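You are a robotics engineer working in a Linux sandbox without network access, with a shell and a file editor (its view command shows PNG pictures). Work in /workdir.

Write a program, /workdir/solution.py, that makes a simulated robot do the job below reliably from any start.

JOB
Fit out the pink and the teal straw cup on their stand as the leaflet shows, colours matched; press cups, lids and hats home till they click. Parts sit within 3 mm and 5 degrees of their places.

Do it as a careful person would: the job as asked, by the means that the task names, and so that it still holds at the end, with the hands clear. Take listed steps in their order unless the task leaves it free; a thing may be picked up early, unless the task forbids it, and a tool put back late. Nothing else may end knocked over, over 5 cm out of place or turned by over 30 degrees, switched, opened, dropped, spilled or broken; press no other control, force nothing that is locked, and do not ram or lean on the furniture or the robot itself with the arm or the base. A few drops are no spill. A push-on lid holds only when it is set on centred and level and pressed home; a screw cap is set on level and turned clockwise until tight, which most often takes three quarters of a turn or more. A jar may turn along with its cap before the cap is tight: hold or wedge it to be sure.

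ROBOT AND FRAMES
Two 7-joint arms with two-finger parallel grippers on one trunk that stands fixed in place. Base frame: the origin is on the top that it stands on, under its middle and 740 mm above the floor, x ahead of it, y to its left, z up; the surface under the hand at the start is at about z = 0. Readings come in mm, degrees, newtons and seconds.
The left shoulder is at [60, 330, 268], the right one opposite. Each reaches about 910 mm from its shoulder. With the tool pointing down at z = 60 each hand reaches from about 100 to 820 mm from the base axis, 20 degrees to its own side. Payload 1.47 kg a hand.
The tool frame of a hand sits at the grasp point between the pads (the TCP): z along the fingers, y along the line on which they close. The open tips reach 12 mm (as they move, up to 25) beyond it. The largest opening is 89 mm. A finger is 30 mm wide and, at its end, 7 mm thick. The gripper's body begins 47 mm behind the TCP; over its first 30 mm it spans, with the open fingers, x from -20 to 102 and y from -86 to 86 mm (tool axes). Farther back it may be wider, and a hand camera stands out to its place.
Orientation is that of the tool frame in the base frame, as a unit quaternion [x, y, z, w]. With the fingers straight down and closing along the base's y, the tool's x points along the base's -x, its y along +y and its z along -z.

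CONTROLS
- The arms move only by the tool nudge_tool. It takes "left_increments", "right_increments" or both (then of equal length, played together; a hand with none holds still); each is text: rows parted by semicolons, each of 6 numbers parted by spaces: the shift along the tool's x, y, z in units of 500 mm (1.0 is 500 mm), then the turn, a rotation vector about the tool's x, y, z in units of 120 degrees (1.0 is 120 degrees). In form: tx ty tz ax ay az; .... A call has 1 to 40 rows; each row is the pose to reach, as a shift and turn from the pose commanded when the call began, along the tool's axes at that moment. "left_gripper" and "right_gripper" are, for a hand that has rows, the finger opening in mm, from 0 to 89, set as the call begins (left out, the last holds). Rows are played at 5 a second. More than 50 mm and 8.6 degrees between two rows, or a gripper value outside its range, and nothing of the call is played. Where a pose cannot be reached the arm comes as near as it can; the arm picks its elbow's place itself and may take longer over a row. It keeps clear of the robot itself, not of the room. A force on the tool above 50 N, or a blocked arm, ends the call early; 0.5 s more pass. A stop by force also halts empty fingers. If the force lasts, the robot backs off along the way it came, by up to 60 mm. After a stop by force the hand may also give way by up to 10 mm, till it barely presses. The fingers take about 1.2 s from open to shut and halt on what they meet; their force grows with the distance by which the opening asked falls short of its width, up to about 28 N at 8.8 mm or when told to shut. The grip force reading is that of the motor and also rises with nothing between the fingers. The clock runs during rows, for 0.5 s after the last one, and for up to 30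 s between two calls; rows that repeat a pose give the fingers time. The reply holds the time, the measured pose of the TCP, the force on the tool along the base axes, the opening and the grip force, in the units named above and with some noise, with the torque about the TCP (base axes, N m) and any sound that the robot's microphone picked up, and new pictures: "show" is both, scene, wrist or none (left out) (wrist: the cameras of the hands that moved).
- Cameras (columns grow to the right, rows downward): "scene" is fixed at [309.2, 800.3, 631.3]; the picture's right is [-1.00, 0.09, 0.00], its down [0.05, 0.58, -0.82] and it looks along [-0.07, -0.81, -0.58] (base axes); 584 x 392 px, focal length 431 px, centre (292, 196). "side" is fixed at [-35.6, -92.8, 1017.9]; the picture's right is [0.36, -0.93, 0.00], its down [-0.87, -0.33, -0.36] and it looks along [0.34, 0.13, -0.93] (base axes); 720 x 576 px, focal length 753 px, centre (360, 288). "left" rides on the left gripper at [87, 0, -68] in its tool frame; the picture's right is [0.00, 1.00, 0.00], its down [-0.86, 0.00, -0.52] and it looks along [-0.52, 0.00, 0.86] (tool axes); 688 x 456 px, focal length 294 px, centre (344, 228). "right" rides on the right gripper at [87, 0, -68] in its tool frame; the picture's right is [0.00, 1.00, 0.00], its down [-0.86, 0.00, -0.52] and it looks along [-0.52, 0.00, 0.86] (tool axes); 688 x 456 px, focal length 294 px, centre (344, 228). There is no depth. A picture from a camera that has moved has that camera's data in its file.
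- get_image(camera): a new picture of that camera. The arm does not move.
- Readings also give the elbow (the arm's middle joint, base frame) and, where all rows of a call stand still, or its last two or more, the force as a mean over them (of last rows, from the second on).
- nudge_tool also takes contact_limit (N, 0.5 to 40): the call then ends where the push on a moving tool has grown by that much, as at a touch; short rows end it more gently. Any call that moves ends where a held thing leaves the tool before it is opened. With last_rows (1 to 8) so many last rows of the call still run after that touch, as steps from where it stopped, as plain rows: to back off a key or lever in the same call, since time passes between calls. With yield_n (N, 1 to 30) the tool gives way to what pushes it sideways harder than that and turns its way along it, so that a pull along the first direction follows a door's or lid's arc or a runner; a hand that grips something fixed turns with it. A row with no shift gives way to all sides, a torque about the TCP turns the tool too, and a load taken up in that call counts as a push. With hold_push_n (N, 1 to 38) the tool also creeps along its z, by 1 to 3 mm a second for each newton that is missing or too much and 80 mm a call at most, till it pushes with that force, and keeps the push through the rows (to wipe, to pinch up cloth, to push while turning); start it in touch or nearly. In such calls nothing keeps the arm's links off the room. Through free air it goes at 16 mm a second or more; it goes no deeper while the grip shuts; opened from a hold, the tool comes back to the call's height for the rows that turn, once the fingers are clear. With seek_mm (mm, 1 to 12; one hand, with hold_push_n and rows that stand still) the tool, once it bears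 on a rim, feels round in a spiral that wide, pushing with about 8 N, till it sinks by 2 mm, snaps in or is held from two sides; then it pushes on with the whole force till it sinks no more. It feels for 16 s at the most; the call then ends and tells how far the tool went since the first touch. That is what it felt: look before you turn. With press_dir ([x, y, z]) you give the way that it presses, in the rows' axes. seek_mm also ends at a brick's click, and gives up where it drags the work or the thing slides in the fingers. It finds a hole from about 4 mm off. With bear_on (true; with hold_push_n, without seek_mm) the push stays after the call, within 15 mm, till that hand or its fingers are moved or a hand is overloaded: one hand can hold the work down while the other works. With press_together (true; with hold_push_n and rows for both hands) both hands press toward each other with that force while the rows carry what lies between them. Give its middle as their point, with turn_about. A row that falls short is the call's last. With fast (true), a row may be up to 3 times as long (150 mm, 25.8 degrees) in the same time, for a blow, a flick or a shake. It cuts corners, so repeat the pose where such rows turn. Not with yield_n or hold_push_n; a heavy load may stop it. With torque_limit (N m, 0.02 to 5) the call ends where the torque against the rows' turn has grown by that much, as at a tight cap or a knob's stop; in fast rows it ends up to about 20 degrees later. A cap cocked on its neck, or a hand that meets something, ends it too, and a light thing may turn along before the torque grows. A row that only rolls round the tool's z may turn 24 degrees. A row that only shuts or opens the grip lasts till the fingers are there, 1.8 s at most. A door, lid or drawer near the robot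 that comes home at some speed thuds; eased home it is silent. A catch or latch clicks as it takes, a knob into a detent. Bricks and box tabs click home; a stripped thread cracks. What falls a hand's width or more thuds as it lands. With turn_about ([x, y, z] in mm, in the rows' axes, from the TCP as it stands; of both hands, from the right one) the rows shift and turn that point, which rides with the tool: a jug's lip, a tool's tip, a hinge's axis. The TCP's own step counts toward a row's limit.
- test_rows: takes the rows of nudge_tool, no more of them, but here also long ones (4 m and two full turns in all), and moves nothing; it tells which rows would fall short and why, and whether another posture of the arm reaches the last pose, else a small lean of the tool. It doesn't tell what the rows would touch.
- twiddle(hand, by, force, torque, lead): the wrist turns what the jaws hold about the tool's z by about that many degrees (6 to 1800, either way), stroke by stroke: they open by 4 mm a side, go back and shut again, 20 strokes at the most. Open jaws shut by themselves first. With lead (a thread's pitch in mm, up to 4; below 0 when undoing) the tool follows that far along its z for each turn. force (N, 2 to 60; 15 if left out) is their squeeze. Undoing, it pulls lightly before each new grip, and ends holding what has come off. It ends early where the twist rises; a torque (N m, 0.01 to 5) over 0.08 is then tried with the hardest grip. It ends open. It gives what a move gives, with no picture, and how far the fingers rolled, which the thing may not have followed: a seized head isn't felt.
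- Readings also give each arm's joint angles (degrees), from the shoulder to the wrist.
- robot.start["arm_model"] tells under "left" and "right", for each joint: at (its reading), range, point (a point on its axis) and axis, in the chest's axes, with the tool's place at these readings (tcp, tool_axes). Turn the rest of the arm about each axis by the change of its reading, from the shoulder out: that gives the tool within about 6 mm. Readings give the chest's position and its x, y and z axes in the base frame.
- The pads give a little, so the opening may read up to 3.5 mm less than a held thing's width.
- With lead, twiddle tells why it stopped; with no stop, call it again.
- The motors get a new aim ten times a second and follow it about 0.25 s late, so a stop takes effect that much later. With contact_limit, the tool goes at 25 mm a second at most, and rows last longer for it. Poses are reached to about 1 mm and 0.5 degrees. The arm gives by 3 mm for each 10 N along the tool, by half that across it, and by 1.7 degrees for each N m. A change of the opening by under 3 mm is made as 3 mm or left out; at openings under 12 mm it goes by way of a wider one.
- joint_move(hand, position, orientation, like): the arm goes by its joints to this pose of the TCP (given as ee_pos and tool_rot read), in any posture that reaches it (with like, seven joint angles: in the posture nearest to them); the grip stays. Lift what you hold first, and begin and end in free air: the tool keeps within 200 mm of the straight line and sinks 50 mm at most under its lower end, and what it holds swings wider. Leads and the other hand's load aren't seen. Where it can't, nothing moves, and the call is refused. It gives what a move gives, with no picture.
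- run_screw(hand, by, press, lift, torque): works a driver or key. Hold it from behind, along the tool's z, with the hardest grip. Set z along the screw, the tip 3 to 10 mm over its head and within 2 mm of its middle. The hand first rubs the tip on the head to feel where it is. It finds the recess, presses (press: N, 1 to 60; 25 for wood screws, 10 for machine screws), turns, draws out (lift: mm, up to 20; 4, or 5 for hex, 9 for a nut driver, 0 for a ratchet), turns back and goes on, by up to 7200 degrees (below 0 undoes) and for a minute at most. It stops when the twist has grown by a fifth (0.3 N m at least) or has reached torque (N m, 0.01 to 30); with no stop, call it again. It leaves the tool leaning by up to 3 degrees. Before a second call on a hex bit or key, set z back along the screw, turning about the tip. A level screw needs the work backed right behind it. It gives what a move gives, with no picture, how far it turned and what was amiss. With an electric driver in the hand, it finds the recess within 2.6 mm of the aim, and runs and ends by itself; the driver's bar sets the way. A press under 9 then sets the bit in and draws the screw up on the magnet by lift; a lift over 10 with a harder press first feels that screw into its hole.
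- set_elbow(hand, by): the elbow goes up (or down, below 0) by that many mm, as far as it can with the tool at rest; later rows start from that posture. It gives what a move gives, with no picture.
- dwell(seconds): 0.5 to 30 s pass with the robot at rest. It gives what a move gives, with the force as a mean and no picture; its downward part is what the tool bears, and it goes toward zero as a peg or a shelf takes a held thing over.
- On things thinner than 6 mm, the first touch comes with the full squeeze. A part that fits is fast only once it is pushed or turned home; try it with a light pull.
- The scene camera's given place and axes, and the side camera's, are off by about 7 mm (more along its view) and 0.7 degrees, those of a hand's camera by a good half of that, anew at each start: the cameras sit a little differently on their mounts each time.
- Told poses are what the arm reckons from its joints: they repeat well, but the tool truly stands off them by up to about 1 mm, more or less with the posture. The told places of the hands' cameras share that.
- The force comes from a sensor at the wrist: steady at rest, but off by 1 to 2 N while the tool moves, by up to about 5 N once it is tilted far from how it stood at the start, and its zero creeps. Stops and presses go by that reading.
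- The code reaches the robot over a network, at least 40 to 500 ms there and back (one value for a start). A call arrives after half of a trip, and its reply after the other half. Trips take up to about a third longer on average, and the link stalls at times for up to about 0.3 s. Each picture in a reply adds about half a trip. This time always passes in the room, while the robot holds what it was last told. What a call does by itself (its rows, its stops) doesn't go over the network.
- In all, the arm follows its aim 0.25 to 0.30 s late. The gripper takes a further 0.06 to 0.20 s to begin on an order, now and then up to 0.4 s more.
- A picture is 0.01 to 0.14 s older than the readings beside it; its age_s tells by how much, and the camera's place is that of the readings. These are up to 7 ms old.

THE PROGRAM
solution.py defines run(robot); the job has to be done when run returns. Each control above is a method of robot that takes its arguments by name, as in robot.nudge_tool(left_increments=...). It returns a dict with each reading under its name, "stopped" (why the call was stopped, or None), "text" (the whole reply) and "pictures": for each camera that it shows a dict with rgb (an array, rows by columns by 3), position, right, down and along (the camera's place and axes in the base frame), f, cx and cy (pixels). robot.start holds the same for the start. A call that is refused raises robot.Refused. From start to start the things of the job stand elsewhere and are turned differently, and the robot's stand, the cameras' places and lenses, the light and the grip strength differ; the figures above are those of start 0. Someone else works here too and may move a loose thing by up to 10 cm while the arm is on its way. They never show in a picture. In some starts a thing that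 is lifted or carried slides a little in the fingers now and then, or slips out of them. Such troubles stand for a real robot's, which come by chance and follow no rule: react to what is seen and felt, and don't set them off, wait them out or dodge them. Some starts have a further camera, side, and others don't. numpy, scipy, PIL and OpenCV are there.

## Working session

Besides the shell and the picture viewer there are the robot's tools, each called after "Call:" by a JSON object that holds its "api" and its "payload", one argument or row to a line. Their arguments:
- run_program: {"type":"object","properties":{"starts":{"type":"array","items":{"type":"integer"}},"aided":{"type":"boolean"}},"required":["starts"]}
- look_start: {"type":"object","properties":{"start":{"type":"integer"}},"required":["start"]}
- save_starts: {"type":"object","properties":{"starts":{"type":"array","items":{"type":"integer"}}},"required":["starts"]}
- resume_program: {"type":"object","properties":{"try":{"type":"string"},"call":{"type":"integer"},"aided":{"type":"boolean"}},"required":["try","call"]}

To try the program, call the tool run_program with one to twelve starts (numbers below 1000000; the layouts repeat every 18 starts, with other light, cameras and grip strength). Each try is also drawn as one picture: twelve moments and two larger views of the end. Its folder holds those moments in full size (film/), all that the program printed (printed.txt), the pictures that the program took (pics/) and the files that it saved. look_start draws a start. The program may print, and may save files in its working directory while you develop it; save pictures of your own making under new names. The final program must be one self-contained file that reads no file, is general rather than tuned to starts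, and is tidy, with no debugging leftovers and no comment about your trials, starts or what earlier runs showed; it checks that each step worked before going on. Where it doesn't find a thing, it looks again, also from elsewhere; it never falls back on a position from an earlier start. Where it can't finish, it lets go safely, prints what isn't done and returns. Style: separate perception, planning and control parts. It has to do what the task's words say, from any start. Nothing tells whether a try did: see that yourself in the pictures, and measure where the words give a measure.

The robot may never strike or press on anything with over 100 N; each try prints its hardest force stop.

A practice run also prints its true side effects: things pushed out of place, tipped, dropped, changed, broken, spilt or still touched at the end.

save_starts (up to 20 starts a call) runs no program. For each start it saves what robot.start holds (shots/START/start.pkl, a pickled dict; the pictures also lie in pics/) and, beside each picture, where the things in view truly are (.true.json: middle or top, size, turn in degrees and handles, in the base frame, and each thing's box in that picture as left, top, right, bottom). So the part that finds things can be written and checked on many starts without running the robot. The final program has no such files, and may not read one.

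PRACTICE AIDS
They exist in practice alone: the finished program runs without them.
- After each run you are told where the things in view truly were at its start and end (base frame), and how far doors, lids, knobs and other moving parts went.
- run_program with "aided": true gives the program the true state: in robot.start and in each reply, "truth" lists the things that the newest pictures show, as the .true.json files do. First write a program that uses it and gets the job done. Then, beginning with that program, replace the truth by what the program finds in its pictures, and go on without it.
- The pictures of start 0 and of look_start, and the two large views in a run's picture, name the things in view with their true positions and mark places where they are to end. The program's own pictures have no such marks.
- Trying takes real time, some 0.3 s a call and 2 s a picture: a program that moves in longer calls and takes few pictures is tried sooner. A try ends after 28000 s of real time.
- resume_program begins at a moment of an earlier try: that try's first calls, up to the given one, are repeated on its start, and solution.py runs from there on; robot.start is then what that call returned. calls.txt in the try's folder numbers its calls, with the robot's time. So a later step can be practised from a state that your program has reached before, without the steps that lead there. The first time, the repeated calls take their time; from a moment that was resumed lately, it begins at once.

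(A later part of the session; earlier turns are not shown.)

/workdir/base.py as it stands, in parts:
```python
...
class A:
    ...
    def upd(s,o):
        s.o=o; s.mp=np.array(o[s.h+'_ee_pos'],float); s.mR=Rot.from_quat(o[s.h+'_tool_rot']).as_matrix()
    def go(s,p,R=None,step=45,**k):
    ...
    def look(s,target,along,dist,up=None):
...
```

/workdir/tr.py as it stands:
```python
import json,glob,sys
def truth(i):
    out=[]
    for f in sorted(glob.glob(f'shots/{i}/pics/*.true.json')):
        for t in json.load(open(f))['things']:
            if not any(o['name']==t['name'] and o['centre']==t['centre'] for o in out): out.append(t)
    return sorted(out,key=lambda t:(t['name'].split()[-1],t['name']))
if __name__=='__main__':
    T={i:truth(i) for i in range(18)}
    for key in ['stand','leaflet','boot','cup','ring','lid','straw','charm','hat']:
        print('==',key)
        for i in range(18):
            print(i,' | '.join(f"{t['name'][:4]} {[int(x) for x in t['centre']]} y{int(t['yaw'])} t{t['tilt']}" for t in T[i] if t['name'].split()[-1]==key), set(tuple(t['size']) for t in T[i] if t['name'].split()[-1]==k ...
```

View /workdir/runs/005_start1/film.png

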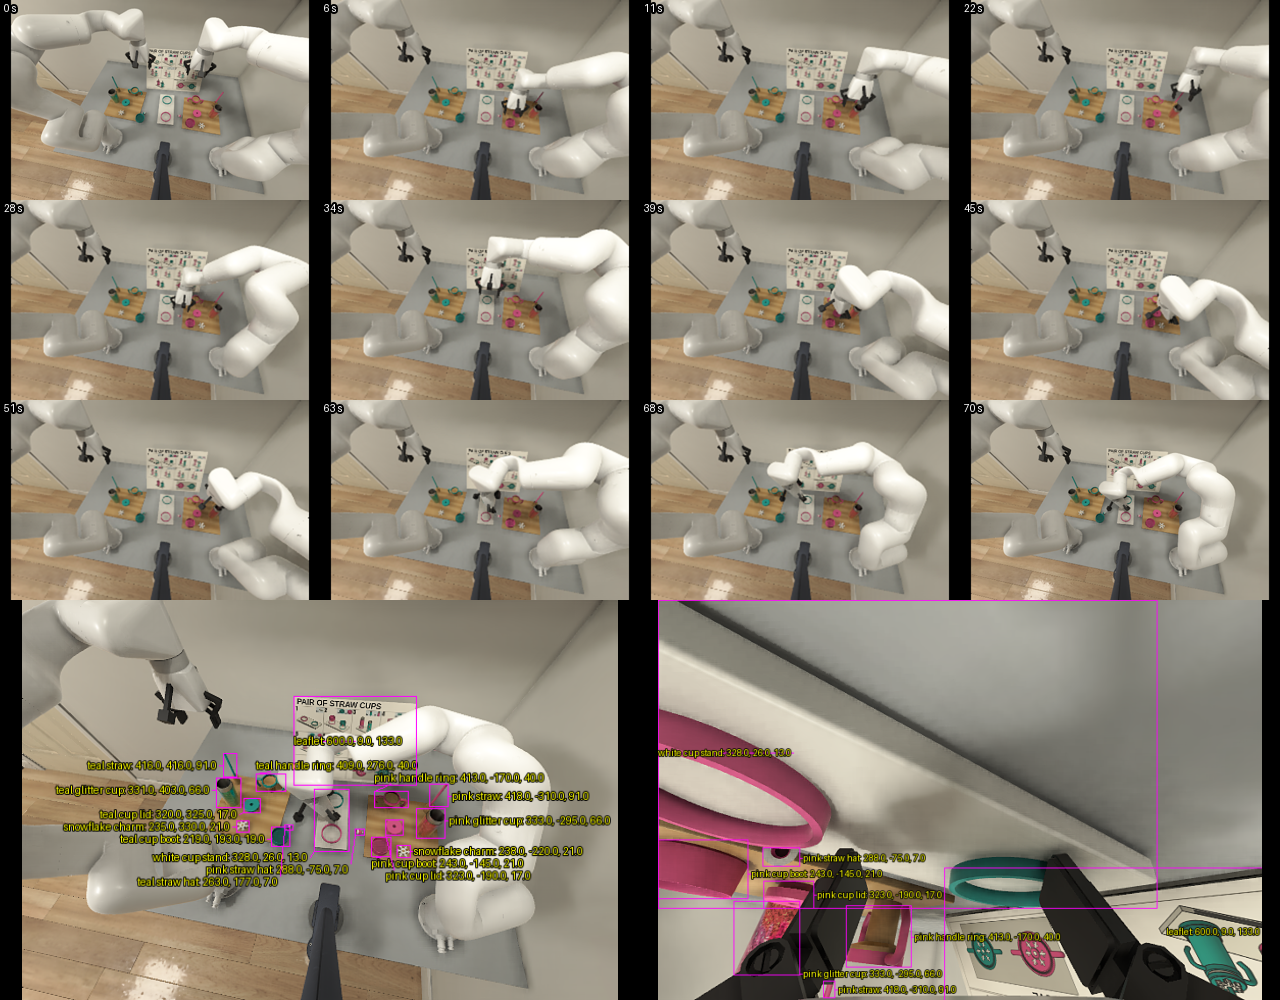

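```bash
cd /workdir; cat > mont.py <<'E'
import cv2,numpy as np,sys,glob
def mont(ims,cols,out):
    h=max(i.shape[0] for i in ims); w=max(i.shape[1] for i in ims)
    rows=(len(ims)+cols-1)//cols
    M=np.zeros((rows*h,cols*w,3),np.uint8)
    for k,i in enumerate(ims): M[(k//cols)*h:(k//cols)*h+i.shape[0],(k%cols)*w:(k%cols)*w+i.shape[1]]=i
    cv2.imwrite(out,M)
def lab(im,t):
    im=im.copy(); cv2.putText(im,str(t),(4,16),0,0.55,(0,0,0),3); cv2.putText(im,str(t),(4,16),0,0.55,(0,255,255),1); return im
E
python3 -c "
from mont import *
fs=sorted(glob.glob('runs/005_start1/pics/0*_right.png'))[1:]
ims=[lab(cv2.resize(cv2.imread(f)[108:348,204:484],None,fx=2,fy=2,interpolation=cv2.INTER_CUBIC),f[-13:]) for f in fs[:9]]
mont(ims,3,'v/a.png')"
```

```text
(no output)
```

View /workdir/v/a.png

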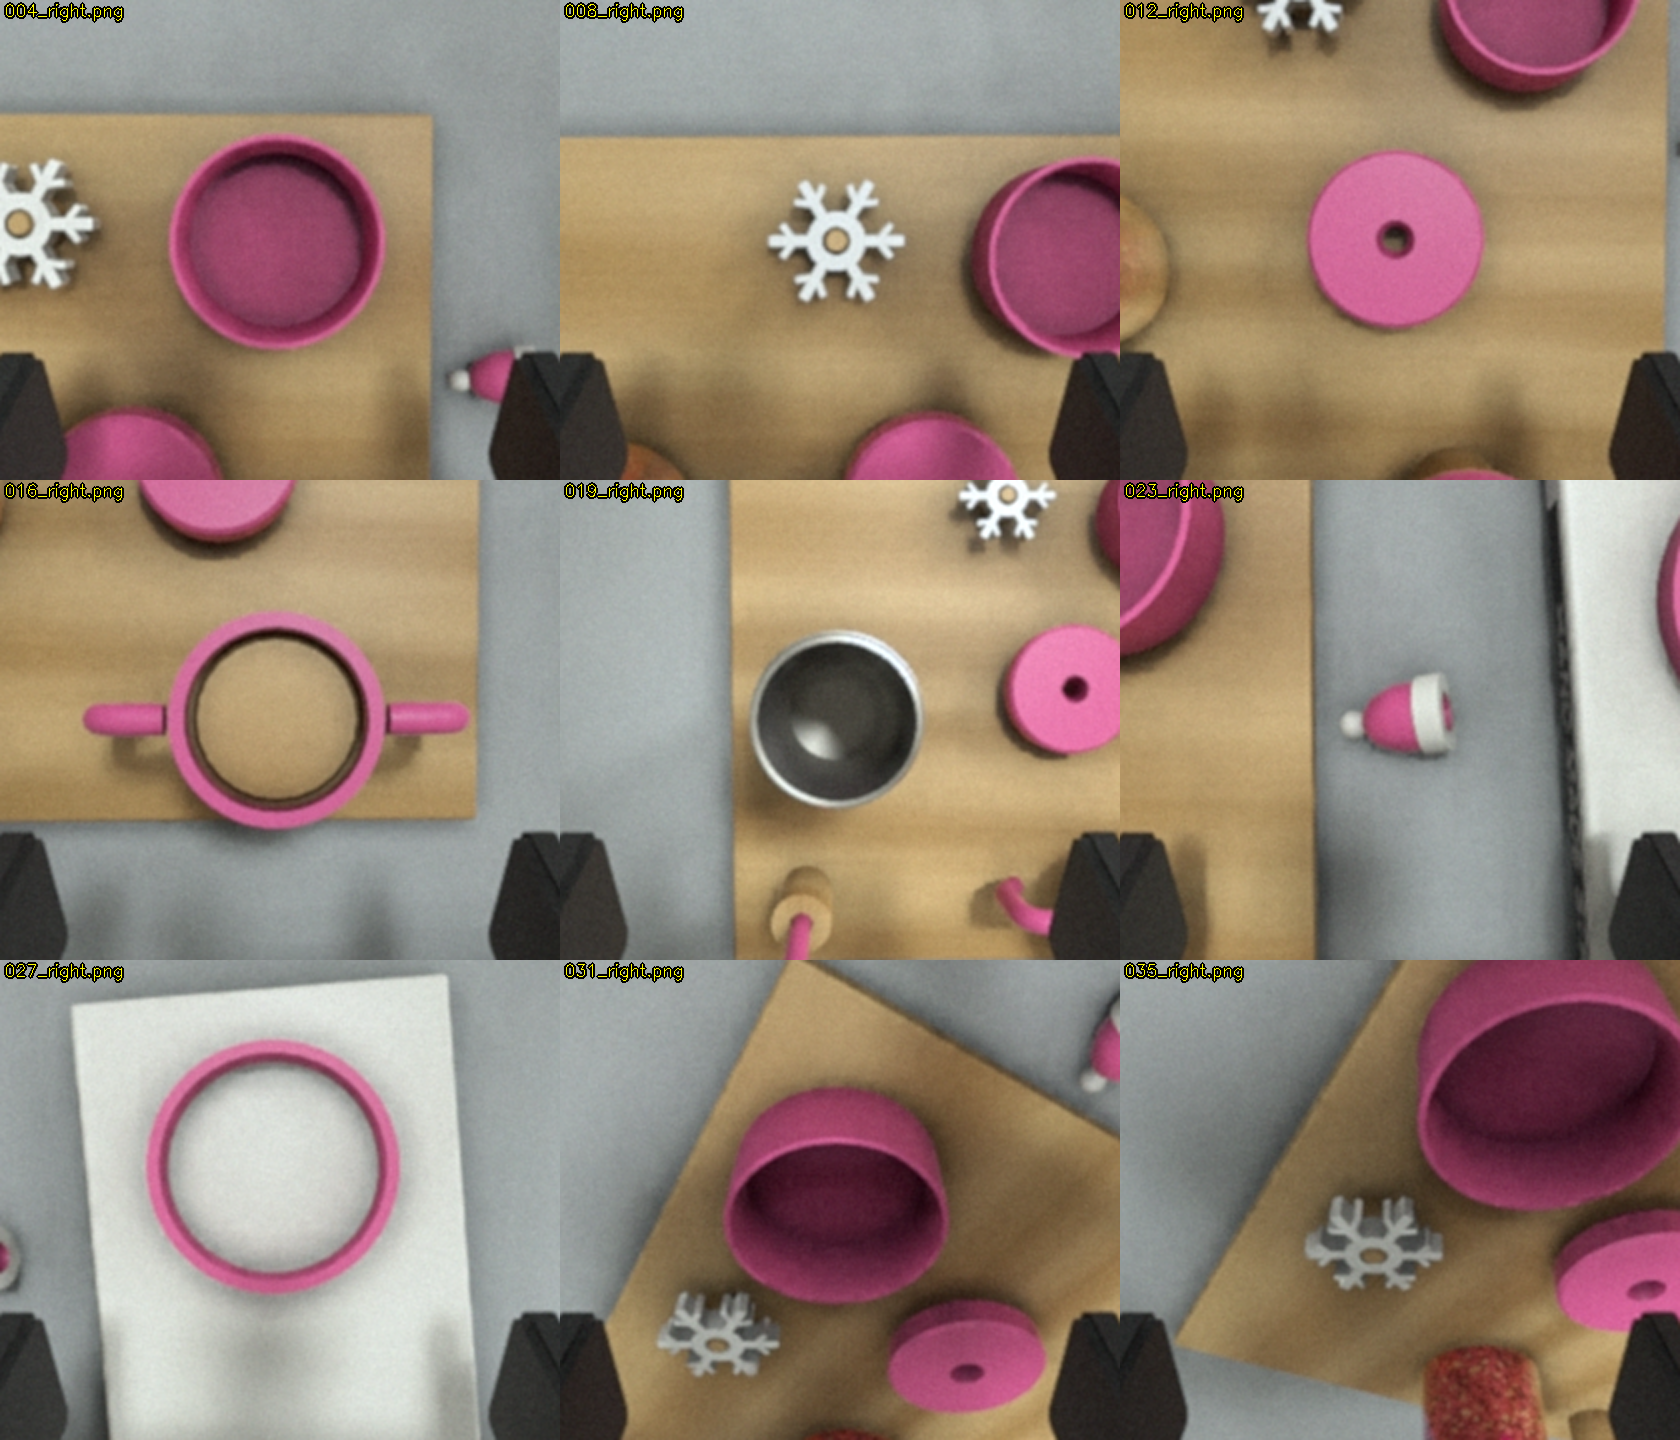

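```bash
cd /workdir
cat > ba.py <<'E'
import cv2,json,glob,numpy as np
from scipy.optimize import least_squares
from scipy.spatial.transform import Rotation as Rot
fs=sorted(glob.glob('runs/004_start1/pics/0*_right.png'))+sorted(glob.glob('runs/003_start1/pics/0*_right.png'))[1:]+sorted(glob.glob('runs/005_start1/pics/0*_right.png'))[1:9]
sift=cv2.SIFT_create(contrastThreshold=0.02); V=[]
for f in fs:
    im=cv2.imread(f); j=json.load(open(f[:-3]+'json')); g=cv2.cvtColor(im,6)
    m=np.full(g.shape,255,np.uint8); m[275:,:250]=0; m[275:,430:]=0
    k,d=sift.detectAndCompute(cv2.resize(g,None,fx=2,fy=2,interpolation=cv2.INTER_CUBIC),cv2.resize(m,None,fx=2,fy=2))
    V.append((np.array([p.pt for p in k])/2-0.125+0.25,d,np.array(j['position']),np.column_stack([j['right'],j['down'],j['along']]),j['f']))
print(V[0][4])
def rays(i,uv,x):
    _,_,p,R,f=V[i]; n=(uv-[344+x[7],228+x[8]])/(f*(1+x[6])); n=n*(1+x[9]*(n**2).sum(1,keepdims=True))
    d=np.c_[n,np.ones(len(n))]@(R@Rot.from_rotvec(x[3:6]).as_matrix()).T
    return p+R@x[:3],d/np.linalg.norm(d,axis=1,keepdims=True)
def err(i,j,a,b,x):
    p,d=rays(i,a,x); q,e=rays(j,b,x); n=np.cross(d,e); s=np.linalg.norm(n,axis=1); t=(np.cross(q-p,e)*n).sum(1)/s**2; u=(np.cross(q-p,d)*n).sum(1)/s**2
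    return (n@(q-p))/s/np.hypot(t,u)*294,t,u
M=[];bf=cv2.BFMatcher()
for i in range(len(V)):
    for j in range(i):
        if np.linalg.norm(V[i][2]-V[j][2])<30: continue
        m=[a for a,b in bf.knnMatch(V[i][1],V[j][1],k=2) if a.distance<0.65*b.distance]
        if len(m)<8: continue
        a=V[i][0][[k.queryIdx for k in m]]; b=V[j][0][[k.trainIdx for k in m]]
        e,t,u=err(i,j,a,b,np.zeros(10)); ok=(abs(e)<8)&(t>80)&(u>80)&(t<800)
        if ok.sum()>8: M.append((i,j,a[ok],b[ok]))
print(len(M),sum(len(m[2]) for m in M))
for free in ([0,1,2,3,4,5],[0,1,2,3,4,5,9],[0,1,2,3,4,5,6,9],list(range(10))):
    def F(y):
        x=np.zeros(10); x[free]=y; return np.concatenate([err(*m,x)[0] for m in M])
    r=least_squares(F,np.zeros(len(free)),loss='cauchy',f_scale=.3,x_scale=np.array([1,1,1,.003,.003,.003,.003,1,1,.003])[free])
    print(free,r.x.round(4),np.median(abs(r.fun)),r.cost)
E
time python3 ba.py
```

```text
294.1
151 8970
[0, 1, 2, 3, 4, 5] [-6.8978e+00 -9.9980e-01 -6.3580e+00 -5.0000e-04  2.3000e-03  4.8000e-03] 0.26344468525872045 437.50678381976286
[0, 1, 2, 3, 4, 5, 9] [-7.1692e+00 -9.5720e-01 -6.2691e+00 -6.0000e-04  2.3000e-03  4.8000e-03
  1.2000e-03] 0.26157240620363026 437.08459539019026
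[0, 1, 2, 3, 4, 5, 6, 9] [-5.1656e+00 -7.2340e-01 -5.9451e+00  1.0000e-04  2.3000e-03  4.8000e-03
 -1.9000e-03  1.0000e-03] 0.2609820907858399 436.6650572783355
[0, 1, 2, 3, 4, 5, 6, 7, 8, 9] [-5.5300e-02  6.8810e-01 -5.6093e+00 -1.4000e-03  8.0000e-04  4.8000e-03
 -4.0000e-03 -9.7070e-01  1.0245e+00  1.2000e-03] 0.2553511171304951 431.57331166014905
real	0m13.174s
user	0m20.025s
sys	0m0.675s
```

```bash
cd /workdir; cat > rect.py <<'E'
import pickle,cv2,numpy as np
from mont import *
def rect(p,z=0,s=2.5):
    xs=np.arange(900,-300,-s); ys=np.arange(900,-900,-s)
    X,Y=np.meshgrid(xs,ys,indexing='ij'); P=np.stack([X,Y,X*0+z],-1)-p['position']
    d=P@p['along']; u=p['f']*(P@p['right'])/d+p['cx']; v=p['f']*(P@p['down'])/d+p['cy']; u[d<1]=-9
    im=cv2.remap(p['rgb'][...,::-1].copy(),u.astype('f4'),v.astype('f4'),1)
    for x in range(-200,900,100): 
        r=int((900-x)/s); im[r,::4]=(0,0,255); cv2.putText(im,str(x),(0,r),0,.35,(0,255,255))
    for y in range(-800,900,100): 
        c=int((900-y)/s); im[::4,c]=(0,0,255); cv2.putText(im,str(y),(c-12,470),0,.35,(0,255,255))
    return im
if __name__=='__main__':
    mont([lab(rect(pickle.load(open(f'shots/{i}/start.pkl','rb'))['pictures']['side']),i) for i in (1,2,7,15,10,14)],2,'v/a.png')
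E
python3 rect.py
```

```text
(no output)
```

View /workdir/v/a.png

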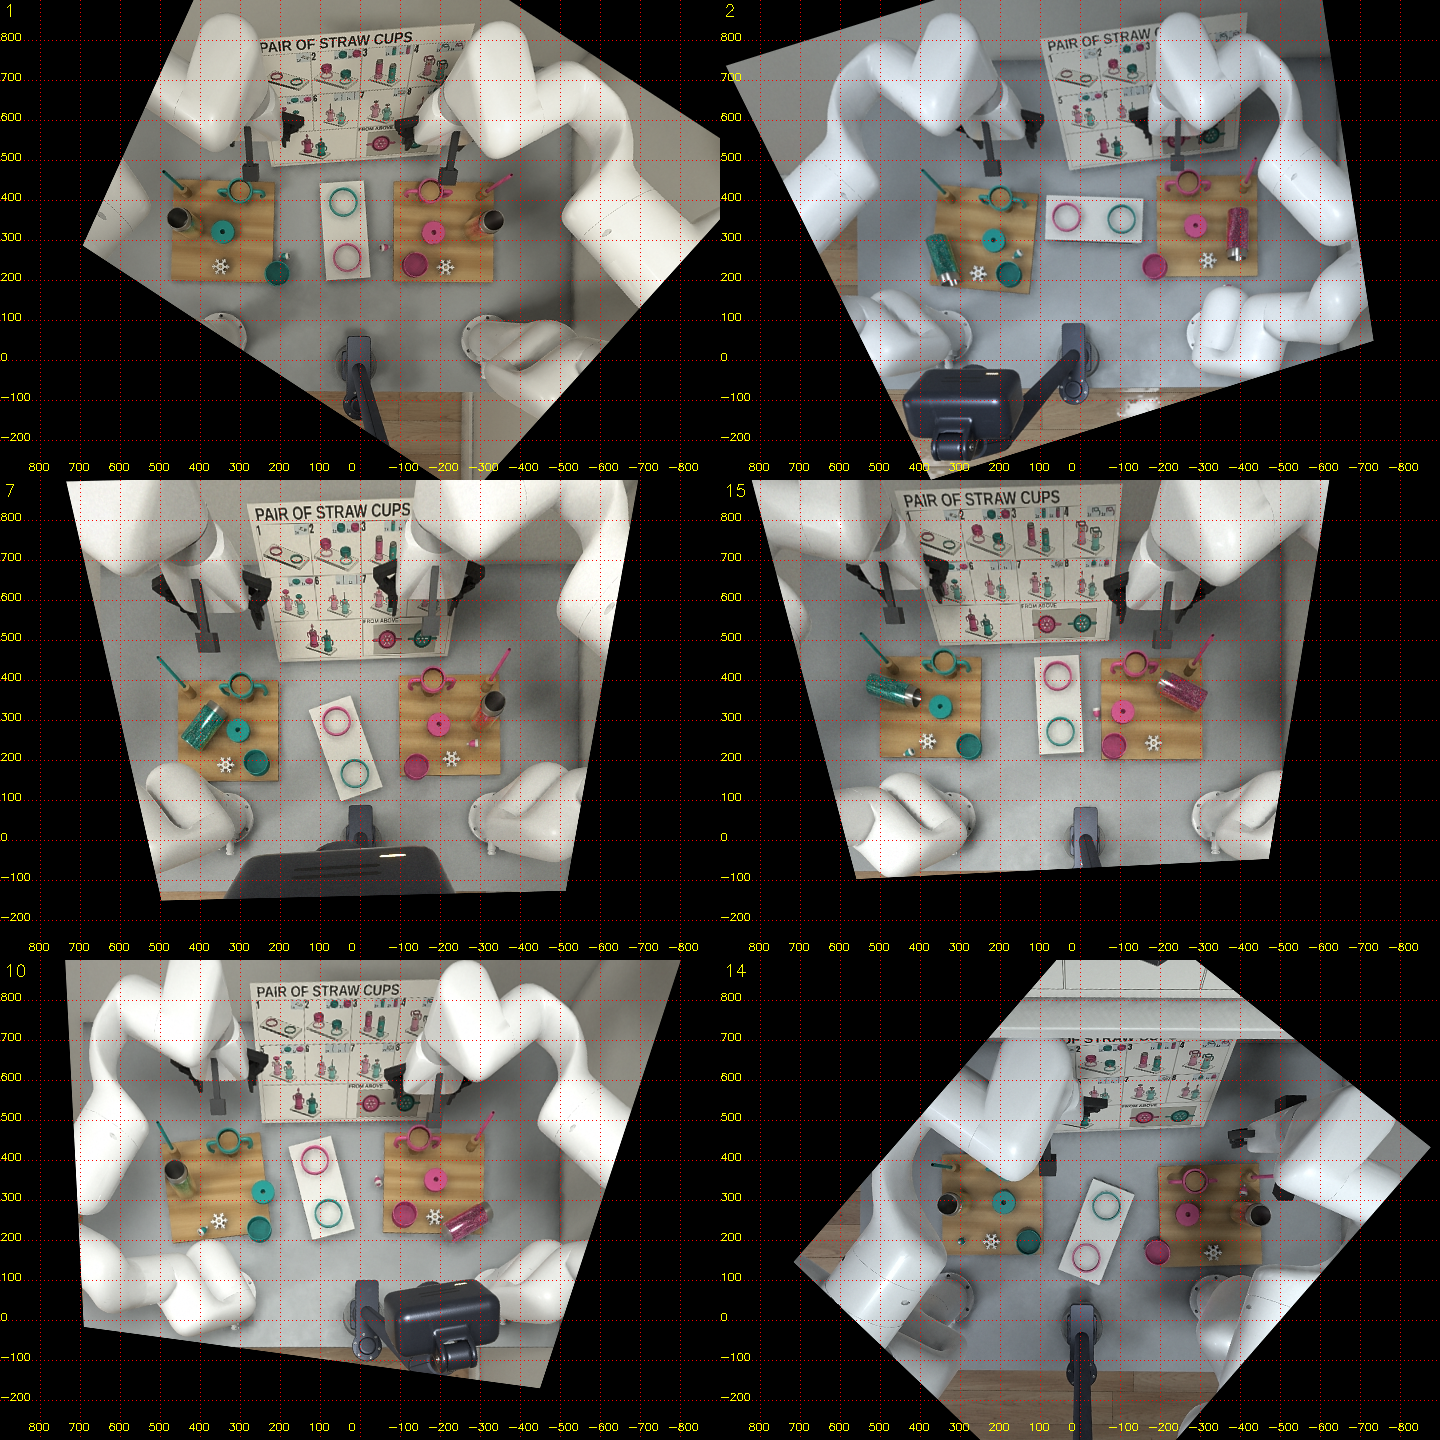

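```bash
cd /workdir; python3 -c "
from mont import *
import json
mont([lab(cv2.resize(cv2.imread(f'shots/{i}/pics/000_scene.png'),(440,295)),i) for i in range(16)],4,'v/a.png')
import pickle
for i in range(18):
    d=pickle.load(open(f'shots/{i}/start.pkl','rb')); P=d['pictures']
    print(i,P['scene']['position'],P['side']['position'],P['left']['f'],P['right']['f'],P['left']['rgb'].shape,d['left_ee_pos'],d['right_ee_pos'],d['right_joint angles'],d['right_elbow'])
"
```

```text
0 [309.2 800.3 631.3] [ -35.6  -92.8 1017.9] 294.1 294.1 (456, 688, 3) [385.3, 256.0, 337.6] [382.6, -83.3, 342.2] [46.3, -14.2, -7.7, 112.8, -1.9, 81.3, -140.8] [49.9, -350.2, 564.9]
1 [-88.7  12.6 786.2] [ 132.3  106.8 1047.8] 294.1 294.1 (456, 688, 3) [448.6, 207.8, 277.1] [447.6, -117.4, 271.8] [38.0, -6.7, -8.7, 117.0, -1.2, 69.7, -150.4] [78.8, -326.1, 564.9]
2 [285.4 603.9 820.9] [-128.3 -181.4 1356.5] 294.1 294.1 (456, 688, 3) [381.4, 88.5, 342.3] [402.0, -229.8, 310.6] [75.2, -36.9, -44.0, 125.3, -24.8, 83.8, -139.5] [58.0, -479.9, 525.0]
3 [-101.6  794.8 1081.9] [  -2.9   30.3 1035.2] 294.1 294.1 (456, 688, 3) [425.4, 181.9, 310.0] [359.0, -155.0, 344.5] [62.1, -28.7, -24.0, 122.1, -11.3, 84.5, -138.2] [33.1, -427.2, 548.0]
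4 [243.6 771.4 665.2] [ -49.  -116.  1001.9] 294.1 294.1 (456, 688, 3) [368.4, 129.8, 310.8] [406.2, -221.5, 305.2] [75.7, -35.0, -44.6, 125.2, -24.0, 82.0, -139.7] [62.0, -472.0, 529.1]
5 [315.1 879.1 614.6] [  12.4  -47.3 1029.3] 294.1 294.1 (456, 688, 3) [335.2, 202.2, 354.1] [376.3, -109.6, 328.7] [43.1, -18.2, -7.0, 118.7, -2.2, 79.5, -143.0] [34.1, -363.0, 563.2]
6 [264.8 742.9 662.3] [-106.3  -59.3 1346.9] 294.1 294.1 (456, 688, 3) [370.7, 126.3, 334.0] [346.6, -182.1, 331.1] [61.7, -34.6, -25.0, 127.7, -13.9, 84.5, -138.0] [19.1, -452.1, 535.9]
7 [256.2 794.2 669. ] [-103.    -7.7 1007.4] 294.1 294.1 (456, 688, 3) [329.7, 211.9, 358.3] [376.1, -108.2, 320.1] [48.3, -18.5, -11.3, 120.1, -3.6, 78.0, -141.6] [37.9, -370.0, 562.2]
8 [ 348.9  949.  1495.5] [  72.4 -243.6 1023.3] 294.1 294.1 (456, 688, 3) [373.5, 115.2, 301.1] [373.4, -273.2, 341.1] [73.3, -47.0, -40.2, 125.1, -28.3, 93.8, -138.6] [39.0, -519.1, 497.0]
9 [ 388.4 1094.   839. ] [-112.9  -12.9 1344.7] 294.1 294.1 (456, 688, 3) [343.0, 188.5, 352.9] [435.3, -155.7, 288.5] [81.8, -20.5, -49.4, 119.7, -15.8, 74.6, -141.4] [89.2, -405.0, 553.9]
10 [134.6 802.8 677.2] [-190.7  133.9 1342. ] 294.1 294.1 (456, 688, 3) [396.0, 291.3, 341.2] [382.1, -85.7, 321.3] [46.2, -14.8, -7.9, 116.8, -2.0, 77.8, -141.1] [47.9, -353.0, 565.2]
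11 [124.2 730.1 701.3] [-177.3  101.8 1347.9] 294.1 294.1 (456, 688, 3) [447.8, 116.1, 260.5] [365.9, -140.4, 329.8] [62.4, -25.9, -24.2, 122.7, -10.4, 81.4, -138.0] [40.1, -414.8, 553.2]
12 [ 71.1 690.7 690.1] [  94.9   53.9 1046.5] 294.1 294.1 (456, 688, 3) [375.4, 110.5, 327.1] [345.5, -184.3, 335.2] [61.6, -34.9, -24.8, 127.3, -14.0, 85.2, -138.0] [18.1, -454.1, 535.8]
13 [-135.   350.1  874.9] [ 163.2 -189.2 1034.1] 294.1 294.1 (456, 688, 3) [427.4, 176.7, 257.3] [427.3, -178.4, 266.5] [79.0, -24.6, -48.7, 125.7, -19.2, 72.1, -141.0] [82.0, -426.1, 549.0]
14 [-92.   -1.5 781.9] [ 335.     8.3 1045.6] 294.1 294.1 (456, 688, 3) [459.7, 53.0, 359.7] [425.1, -322.5, 281.8] [-58.8, -35.6, 47.3, 128.4, 25.9, 78.8, 157.1] [20.0, -189.0, 526.9]
15 [-297.7  931.4 1480.2] [ -38.5   45.7 1011.7] 294.1 294.1 (456, 688, 3) [452.1, 326.8, 262.3] [379.0, -99.2, 320.8] [50.8, -17.1, -12.8, 118.7, -3.8, 78.0, -140.6] [46.0, -366.0, 563.0]
16 [ 132.2 1039.7 1471.5] [ -29.1    7.9 1014.9] 294.1 294.1 (456, 688, 3) [414.1, 207.6, 361.5] [369.3, -129.8, 304.3] [62.3, -23.9, -24.1, 125.4, -10.0, 76.8, -137.8] [44.1, -406.0, 555.1]
17 [313.  748.1 747. ] [  63.2  -48.1 1027.5] 294.1 294.1 (456, 688, 3) [410.0, 215.2, 317.3] [446.3, -125.6, 280.3] [43.4, -8.2, -14.5, 116.9, -2.2, 71.0, -150.2] [75.0, -334.1, 565.0]
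```

View /workdir/v/a.png

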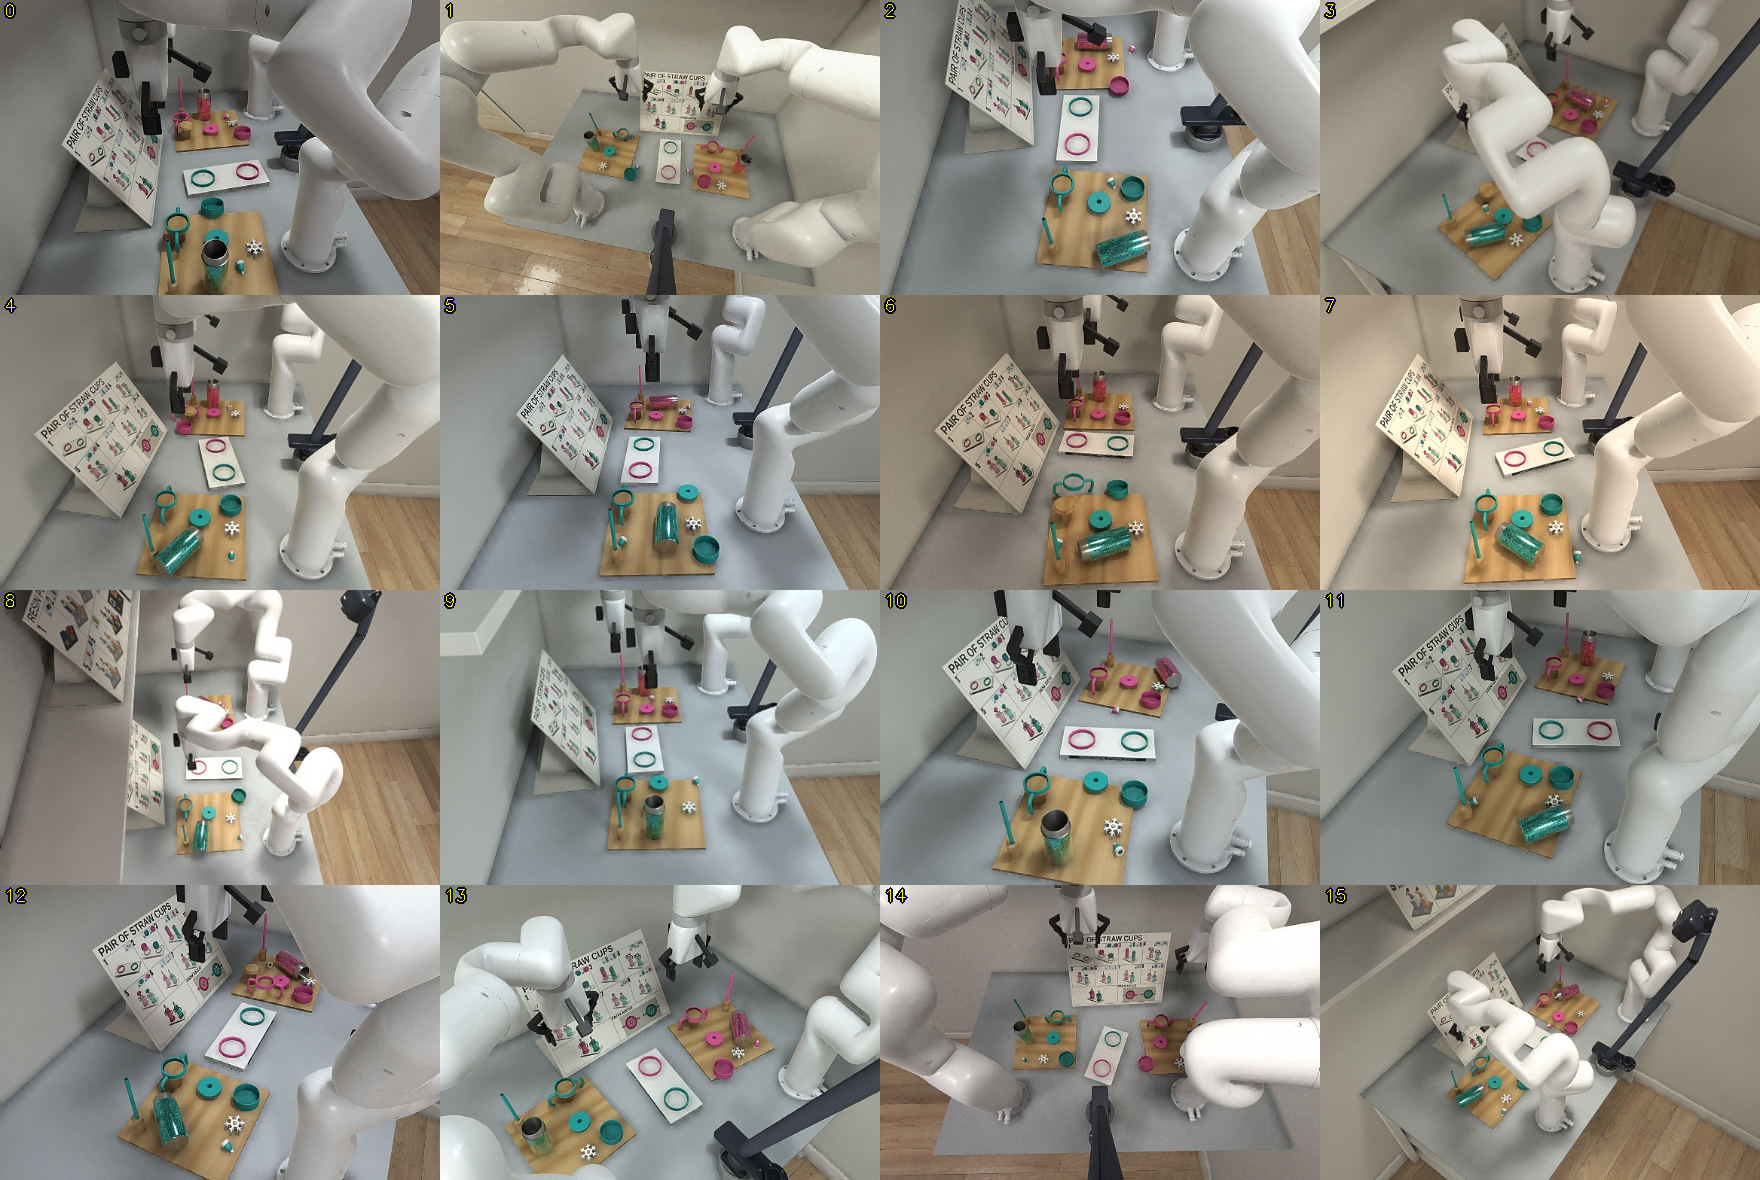

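```bash
cd /workdir; cat > ov.py <<'E'
import pickle,cv2,numpy as np
from mont import *
from scipy.spatial.transform import Rotation as Rot
def load(i): return pickle.load(open(f'shots/{i}/start.pkl','rb'))
def plane(i,cam,uv):
    p=load(i)['pictures'][cam]; d=p['along']+p['right']*(uv[0]-p['cx'])/p['f']+p['down']*(uv[1]-p['cy'])/p['f']
    return [(z,round(p['position'][0]+d[0]*(z-p['position'][2])/d[2])) for z in (600,650,700,750,800)]
s=584/440
print(8,plane(8,'scene',(128*s,150*s))); print(9,plane(9,'scene',(45*s,55*s)),plane(9,'scene',(43*s,63*s))); print(15,plane(15,'scene',(100*s,62*s))); print(14,plane(14,'side',(100*1.2,345*1.2)))
def frames(m):
    P=np.array(m['point'])+[0,0,268]; A=np.array(m['axis']); return P,A
def spheres(m,hand):
    P,A=frames(m); S=[]
    sg=1 if hand=='right' else 1
    def cap(a,b,r,n=4):
        for t in np.linspace(0,1,n): S.append((*(a+(b-a)*t),r))
    for k in (1,3,5):
        cap(P[k]-A[k]*100,P[k]+A[k]*100,4,5); S.append((*(P[k]+A[k]*100),10))
    cap(P[1],P[2],6,6); cap(P[3],P[4],6,6); cap(P[6],np.array(m['tcp'])+[0,0,268],6,4)
    return np.array(S)
def draw(p,S,k=1.6):
    im=cv2.resize(p['rgb'][...,::-1],None,fx=k,fy=k)
    for *c,r in S:
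        q=np.array(c)-p['position']; d=q@p['along']
        if d>50: cv2.circle(im,(int(k*(p['f']*q@p['right']/d+p['cx'])),int(k*(p['f']*q@p['down']/d+p['cy']))),int(k*p['f']*r/d),(0,0,255),1)
    return im
if __name__=='__main__':
    ims=[]
    for i,c in ((15,'scene'),(8,'scene'),(9,'side'),(3,'scene')):
        d=load(i); S=np.vstack([spheres(d['arm_model'][h],h) for h in ('left','right')]); ims.append(draw(d['pictures'][c],S,1.5 if c=='scene' else 1.2))
    mont(ims,2,'v/a.png')
    for h in ('left','right'):
        m=load(0)['arm_model'][h]; P,A=frames(m); print(h,np.linalg.norm(np.diff(P,axis=0),axis=1))
E
python3 ov.py
```

```text
8 [(600, 547), (650, 535), (700, 524), (750, 513), (800, 502)]
9 [(600, 596), (650, 553), (700, 509), (750, 466), (800, 422)] [(600, 592), (650, 549), (700, 507), (750, 464), (800, 422)]
15 [(600, 607), (650, 555), (700, 504), (750, 452), (800, 401)]
14 [(600, 508), (650, 488), (700, 469), (750, 449), (800, 430)]
left [  0.         293.00139931  52.55910958 351.12853772   0.
 123.25055781]
right [  0.         292.99539246  52.48247326 351.18658858   0.
 123.2559532 ]
```

View /workdir/v/a.png

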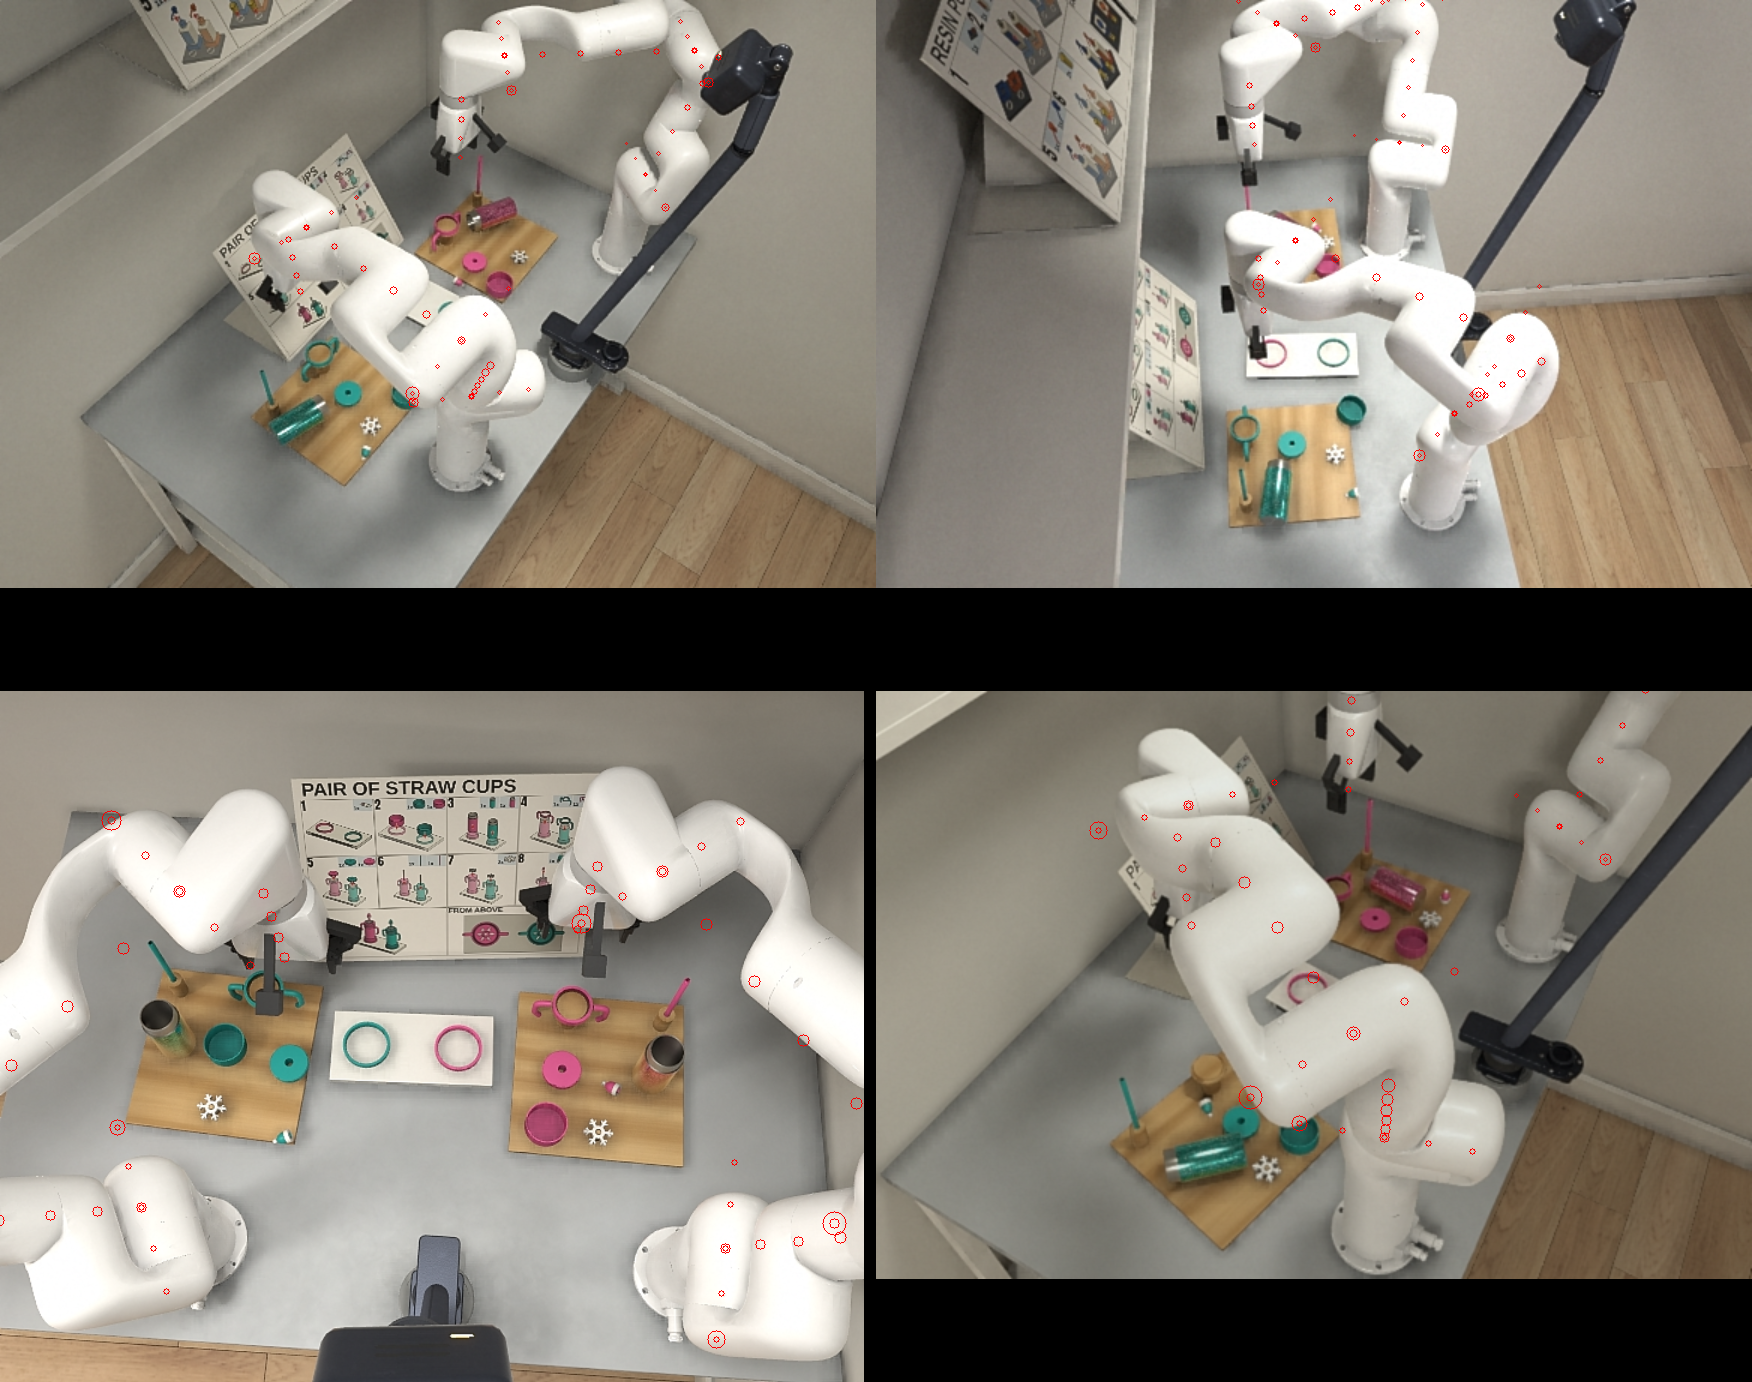

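```bash
cd /workdir
cat base.py > solution.py; cat >> solution.py <<'E'
import time
def run(robot):
    R=A(robot,'right'); L=A(robot,'left')
    def pr(t,o,h='right'): print(t,o['time'],o[h+'_ee_pos'],o[h+'_tool_rot'],o[h+'_joint angles'],o[h+'_contact_force'],o[h+'_gripper_width'],o['stopped'])
    z='0 0 0 0 0 0'
    o=robot.joint_move(hand='right',position=[330,-100,300],orientation=[0,1,0,0],like=[10,-20,40,120,10,80,-140]); print(o['text']); print(list(o))
    for i in range(3): pr('dwell',robot.dwell(seconds=0.5))
    for i in range(3): pr('zero',robot.nudge_tool(right_increments=z))
    for i in range(6): pr('+0.3x',robot.nudge_tool(right_increments='0.0006 0 0 0 0 0'))
    for i in range(4): pr('-0.3x',robot.nudge_tool(right_increments='-0.0006 0 0 0 0 0'))
    for i in range(4): pr('0.3y',robot.nudge_tool(right_increments='0 0.0006 0 0 0 0'))
    for i in range(3): 
        pr('20z',robot.nudge_tool(right_increments='0 0 0.04 0 0 0')); pr('dwell',robot.dwell(seconds=0.5))
    for i in range(3): 
        pr('-20z',robot.nudge_tool(right_increments=';'.join(f'0 0 {-0.004*k} 0 0 0' for k in range(1,11)))); pr('dwell',robot.dwell(seconds=0.5))
    o=robot.test_rows(right_increments='0 0 0.04 0 0 0;0.7 0 0 0 0 0'); print(o)
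    o=robot.joint_move(hand='right',position=[330,-100,300],orientation=[1,0,0,0],like=[40,-20,0,120,10,80,40]); pr('jm',o)
    o=robot.joint_move(hand='right',position=[330,-100,300],orientation=[0.5,0.866,0,0],like=[40,-20,0,120,10,80,160]); pr('jm',o)
    o=robot.joint_move(hand='right',position=[330,-100,300],orientation=[0,1,0,0],like=[40,-20,0,120,10,80,-140]); pr('jm',o)
    o=robot.joint_move(hand='right',position=[330,-100,340],orientation=[0,1,0,0],like=[40,-20,0,120,10,80,-140]); pr('jm',o)
    R.upd(o); R.p=np.array([330,-100,340.]); R.R=Rot.from_quat([0,1,0,0]).as_matrix()
    p,Q=L.look([330,-100,400],[0,-1,0.0],260,up=[1,0,0])
    o=robot.joint_move(hand='left',position=list(p),orientation=list(Rot.from_matrix(Q).as_quat())); pr('jm',o,'left')
    P=[]
    for w,rot in ((89,0),(89,-90),(55,-90),(18,-90),(0,-90)):
        o=R.go(R.p,Rot.from_euler('z',rot,degrees=True).as_matrix()@Rot.from_quat([0,1,0,0]).as_matrix(),grip=w); o=robot.dwell(seconds=1.5); pr(w,o)
        a=robot.get_image(camera='left'); b=robot.get_image(camera='right'); P.append((a,b))
    print(a['text'],list(a))
    pickle.dump(P,open('P.pkl','wb'))
E
```

```text
(no output)
```

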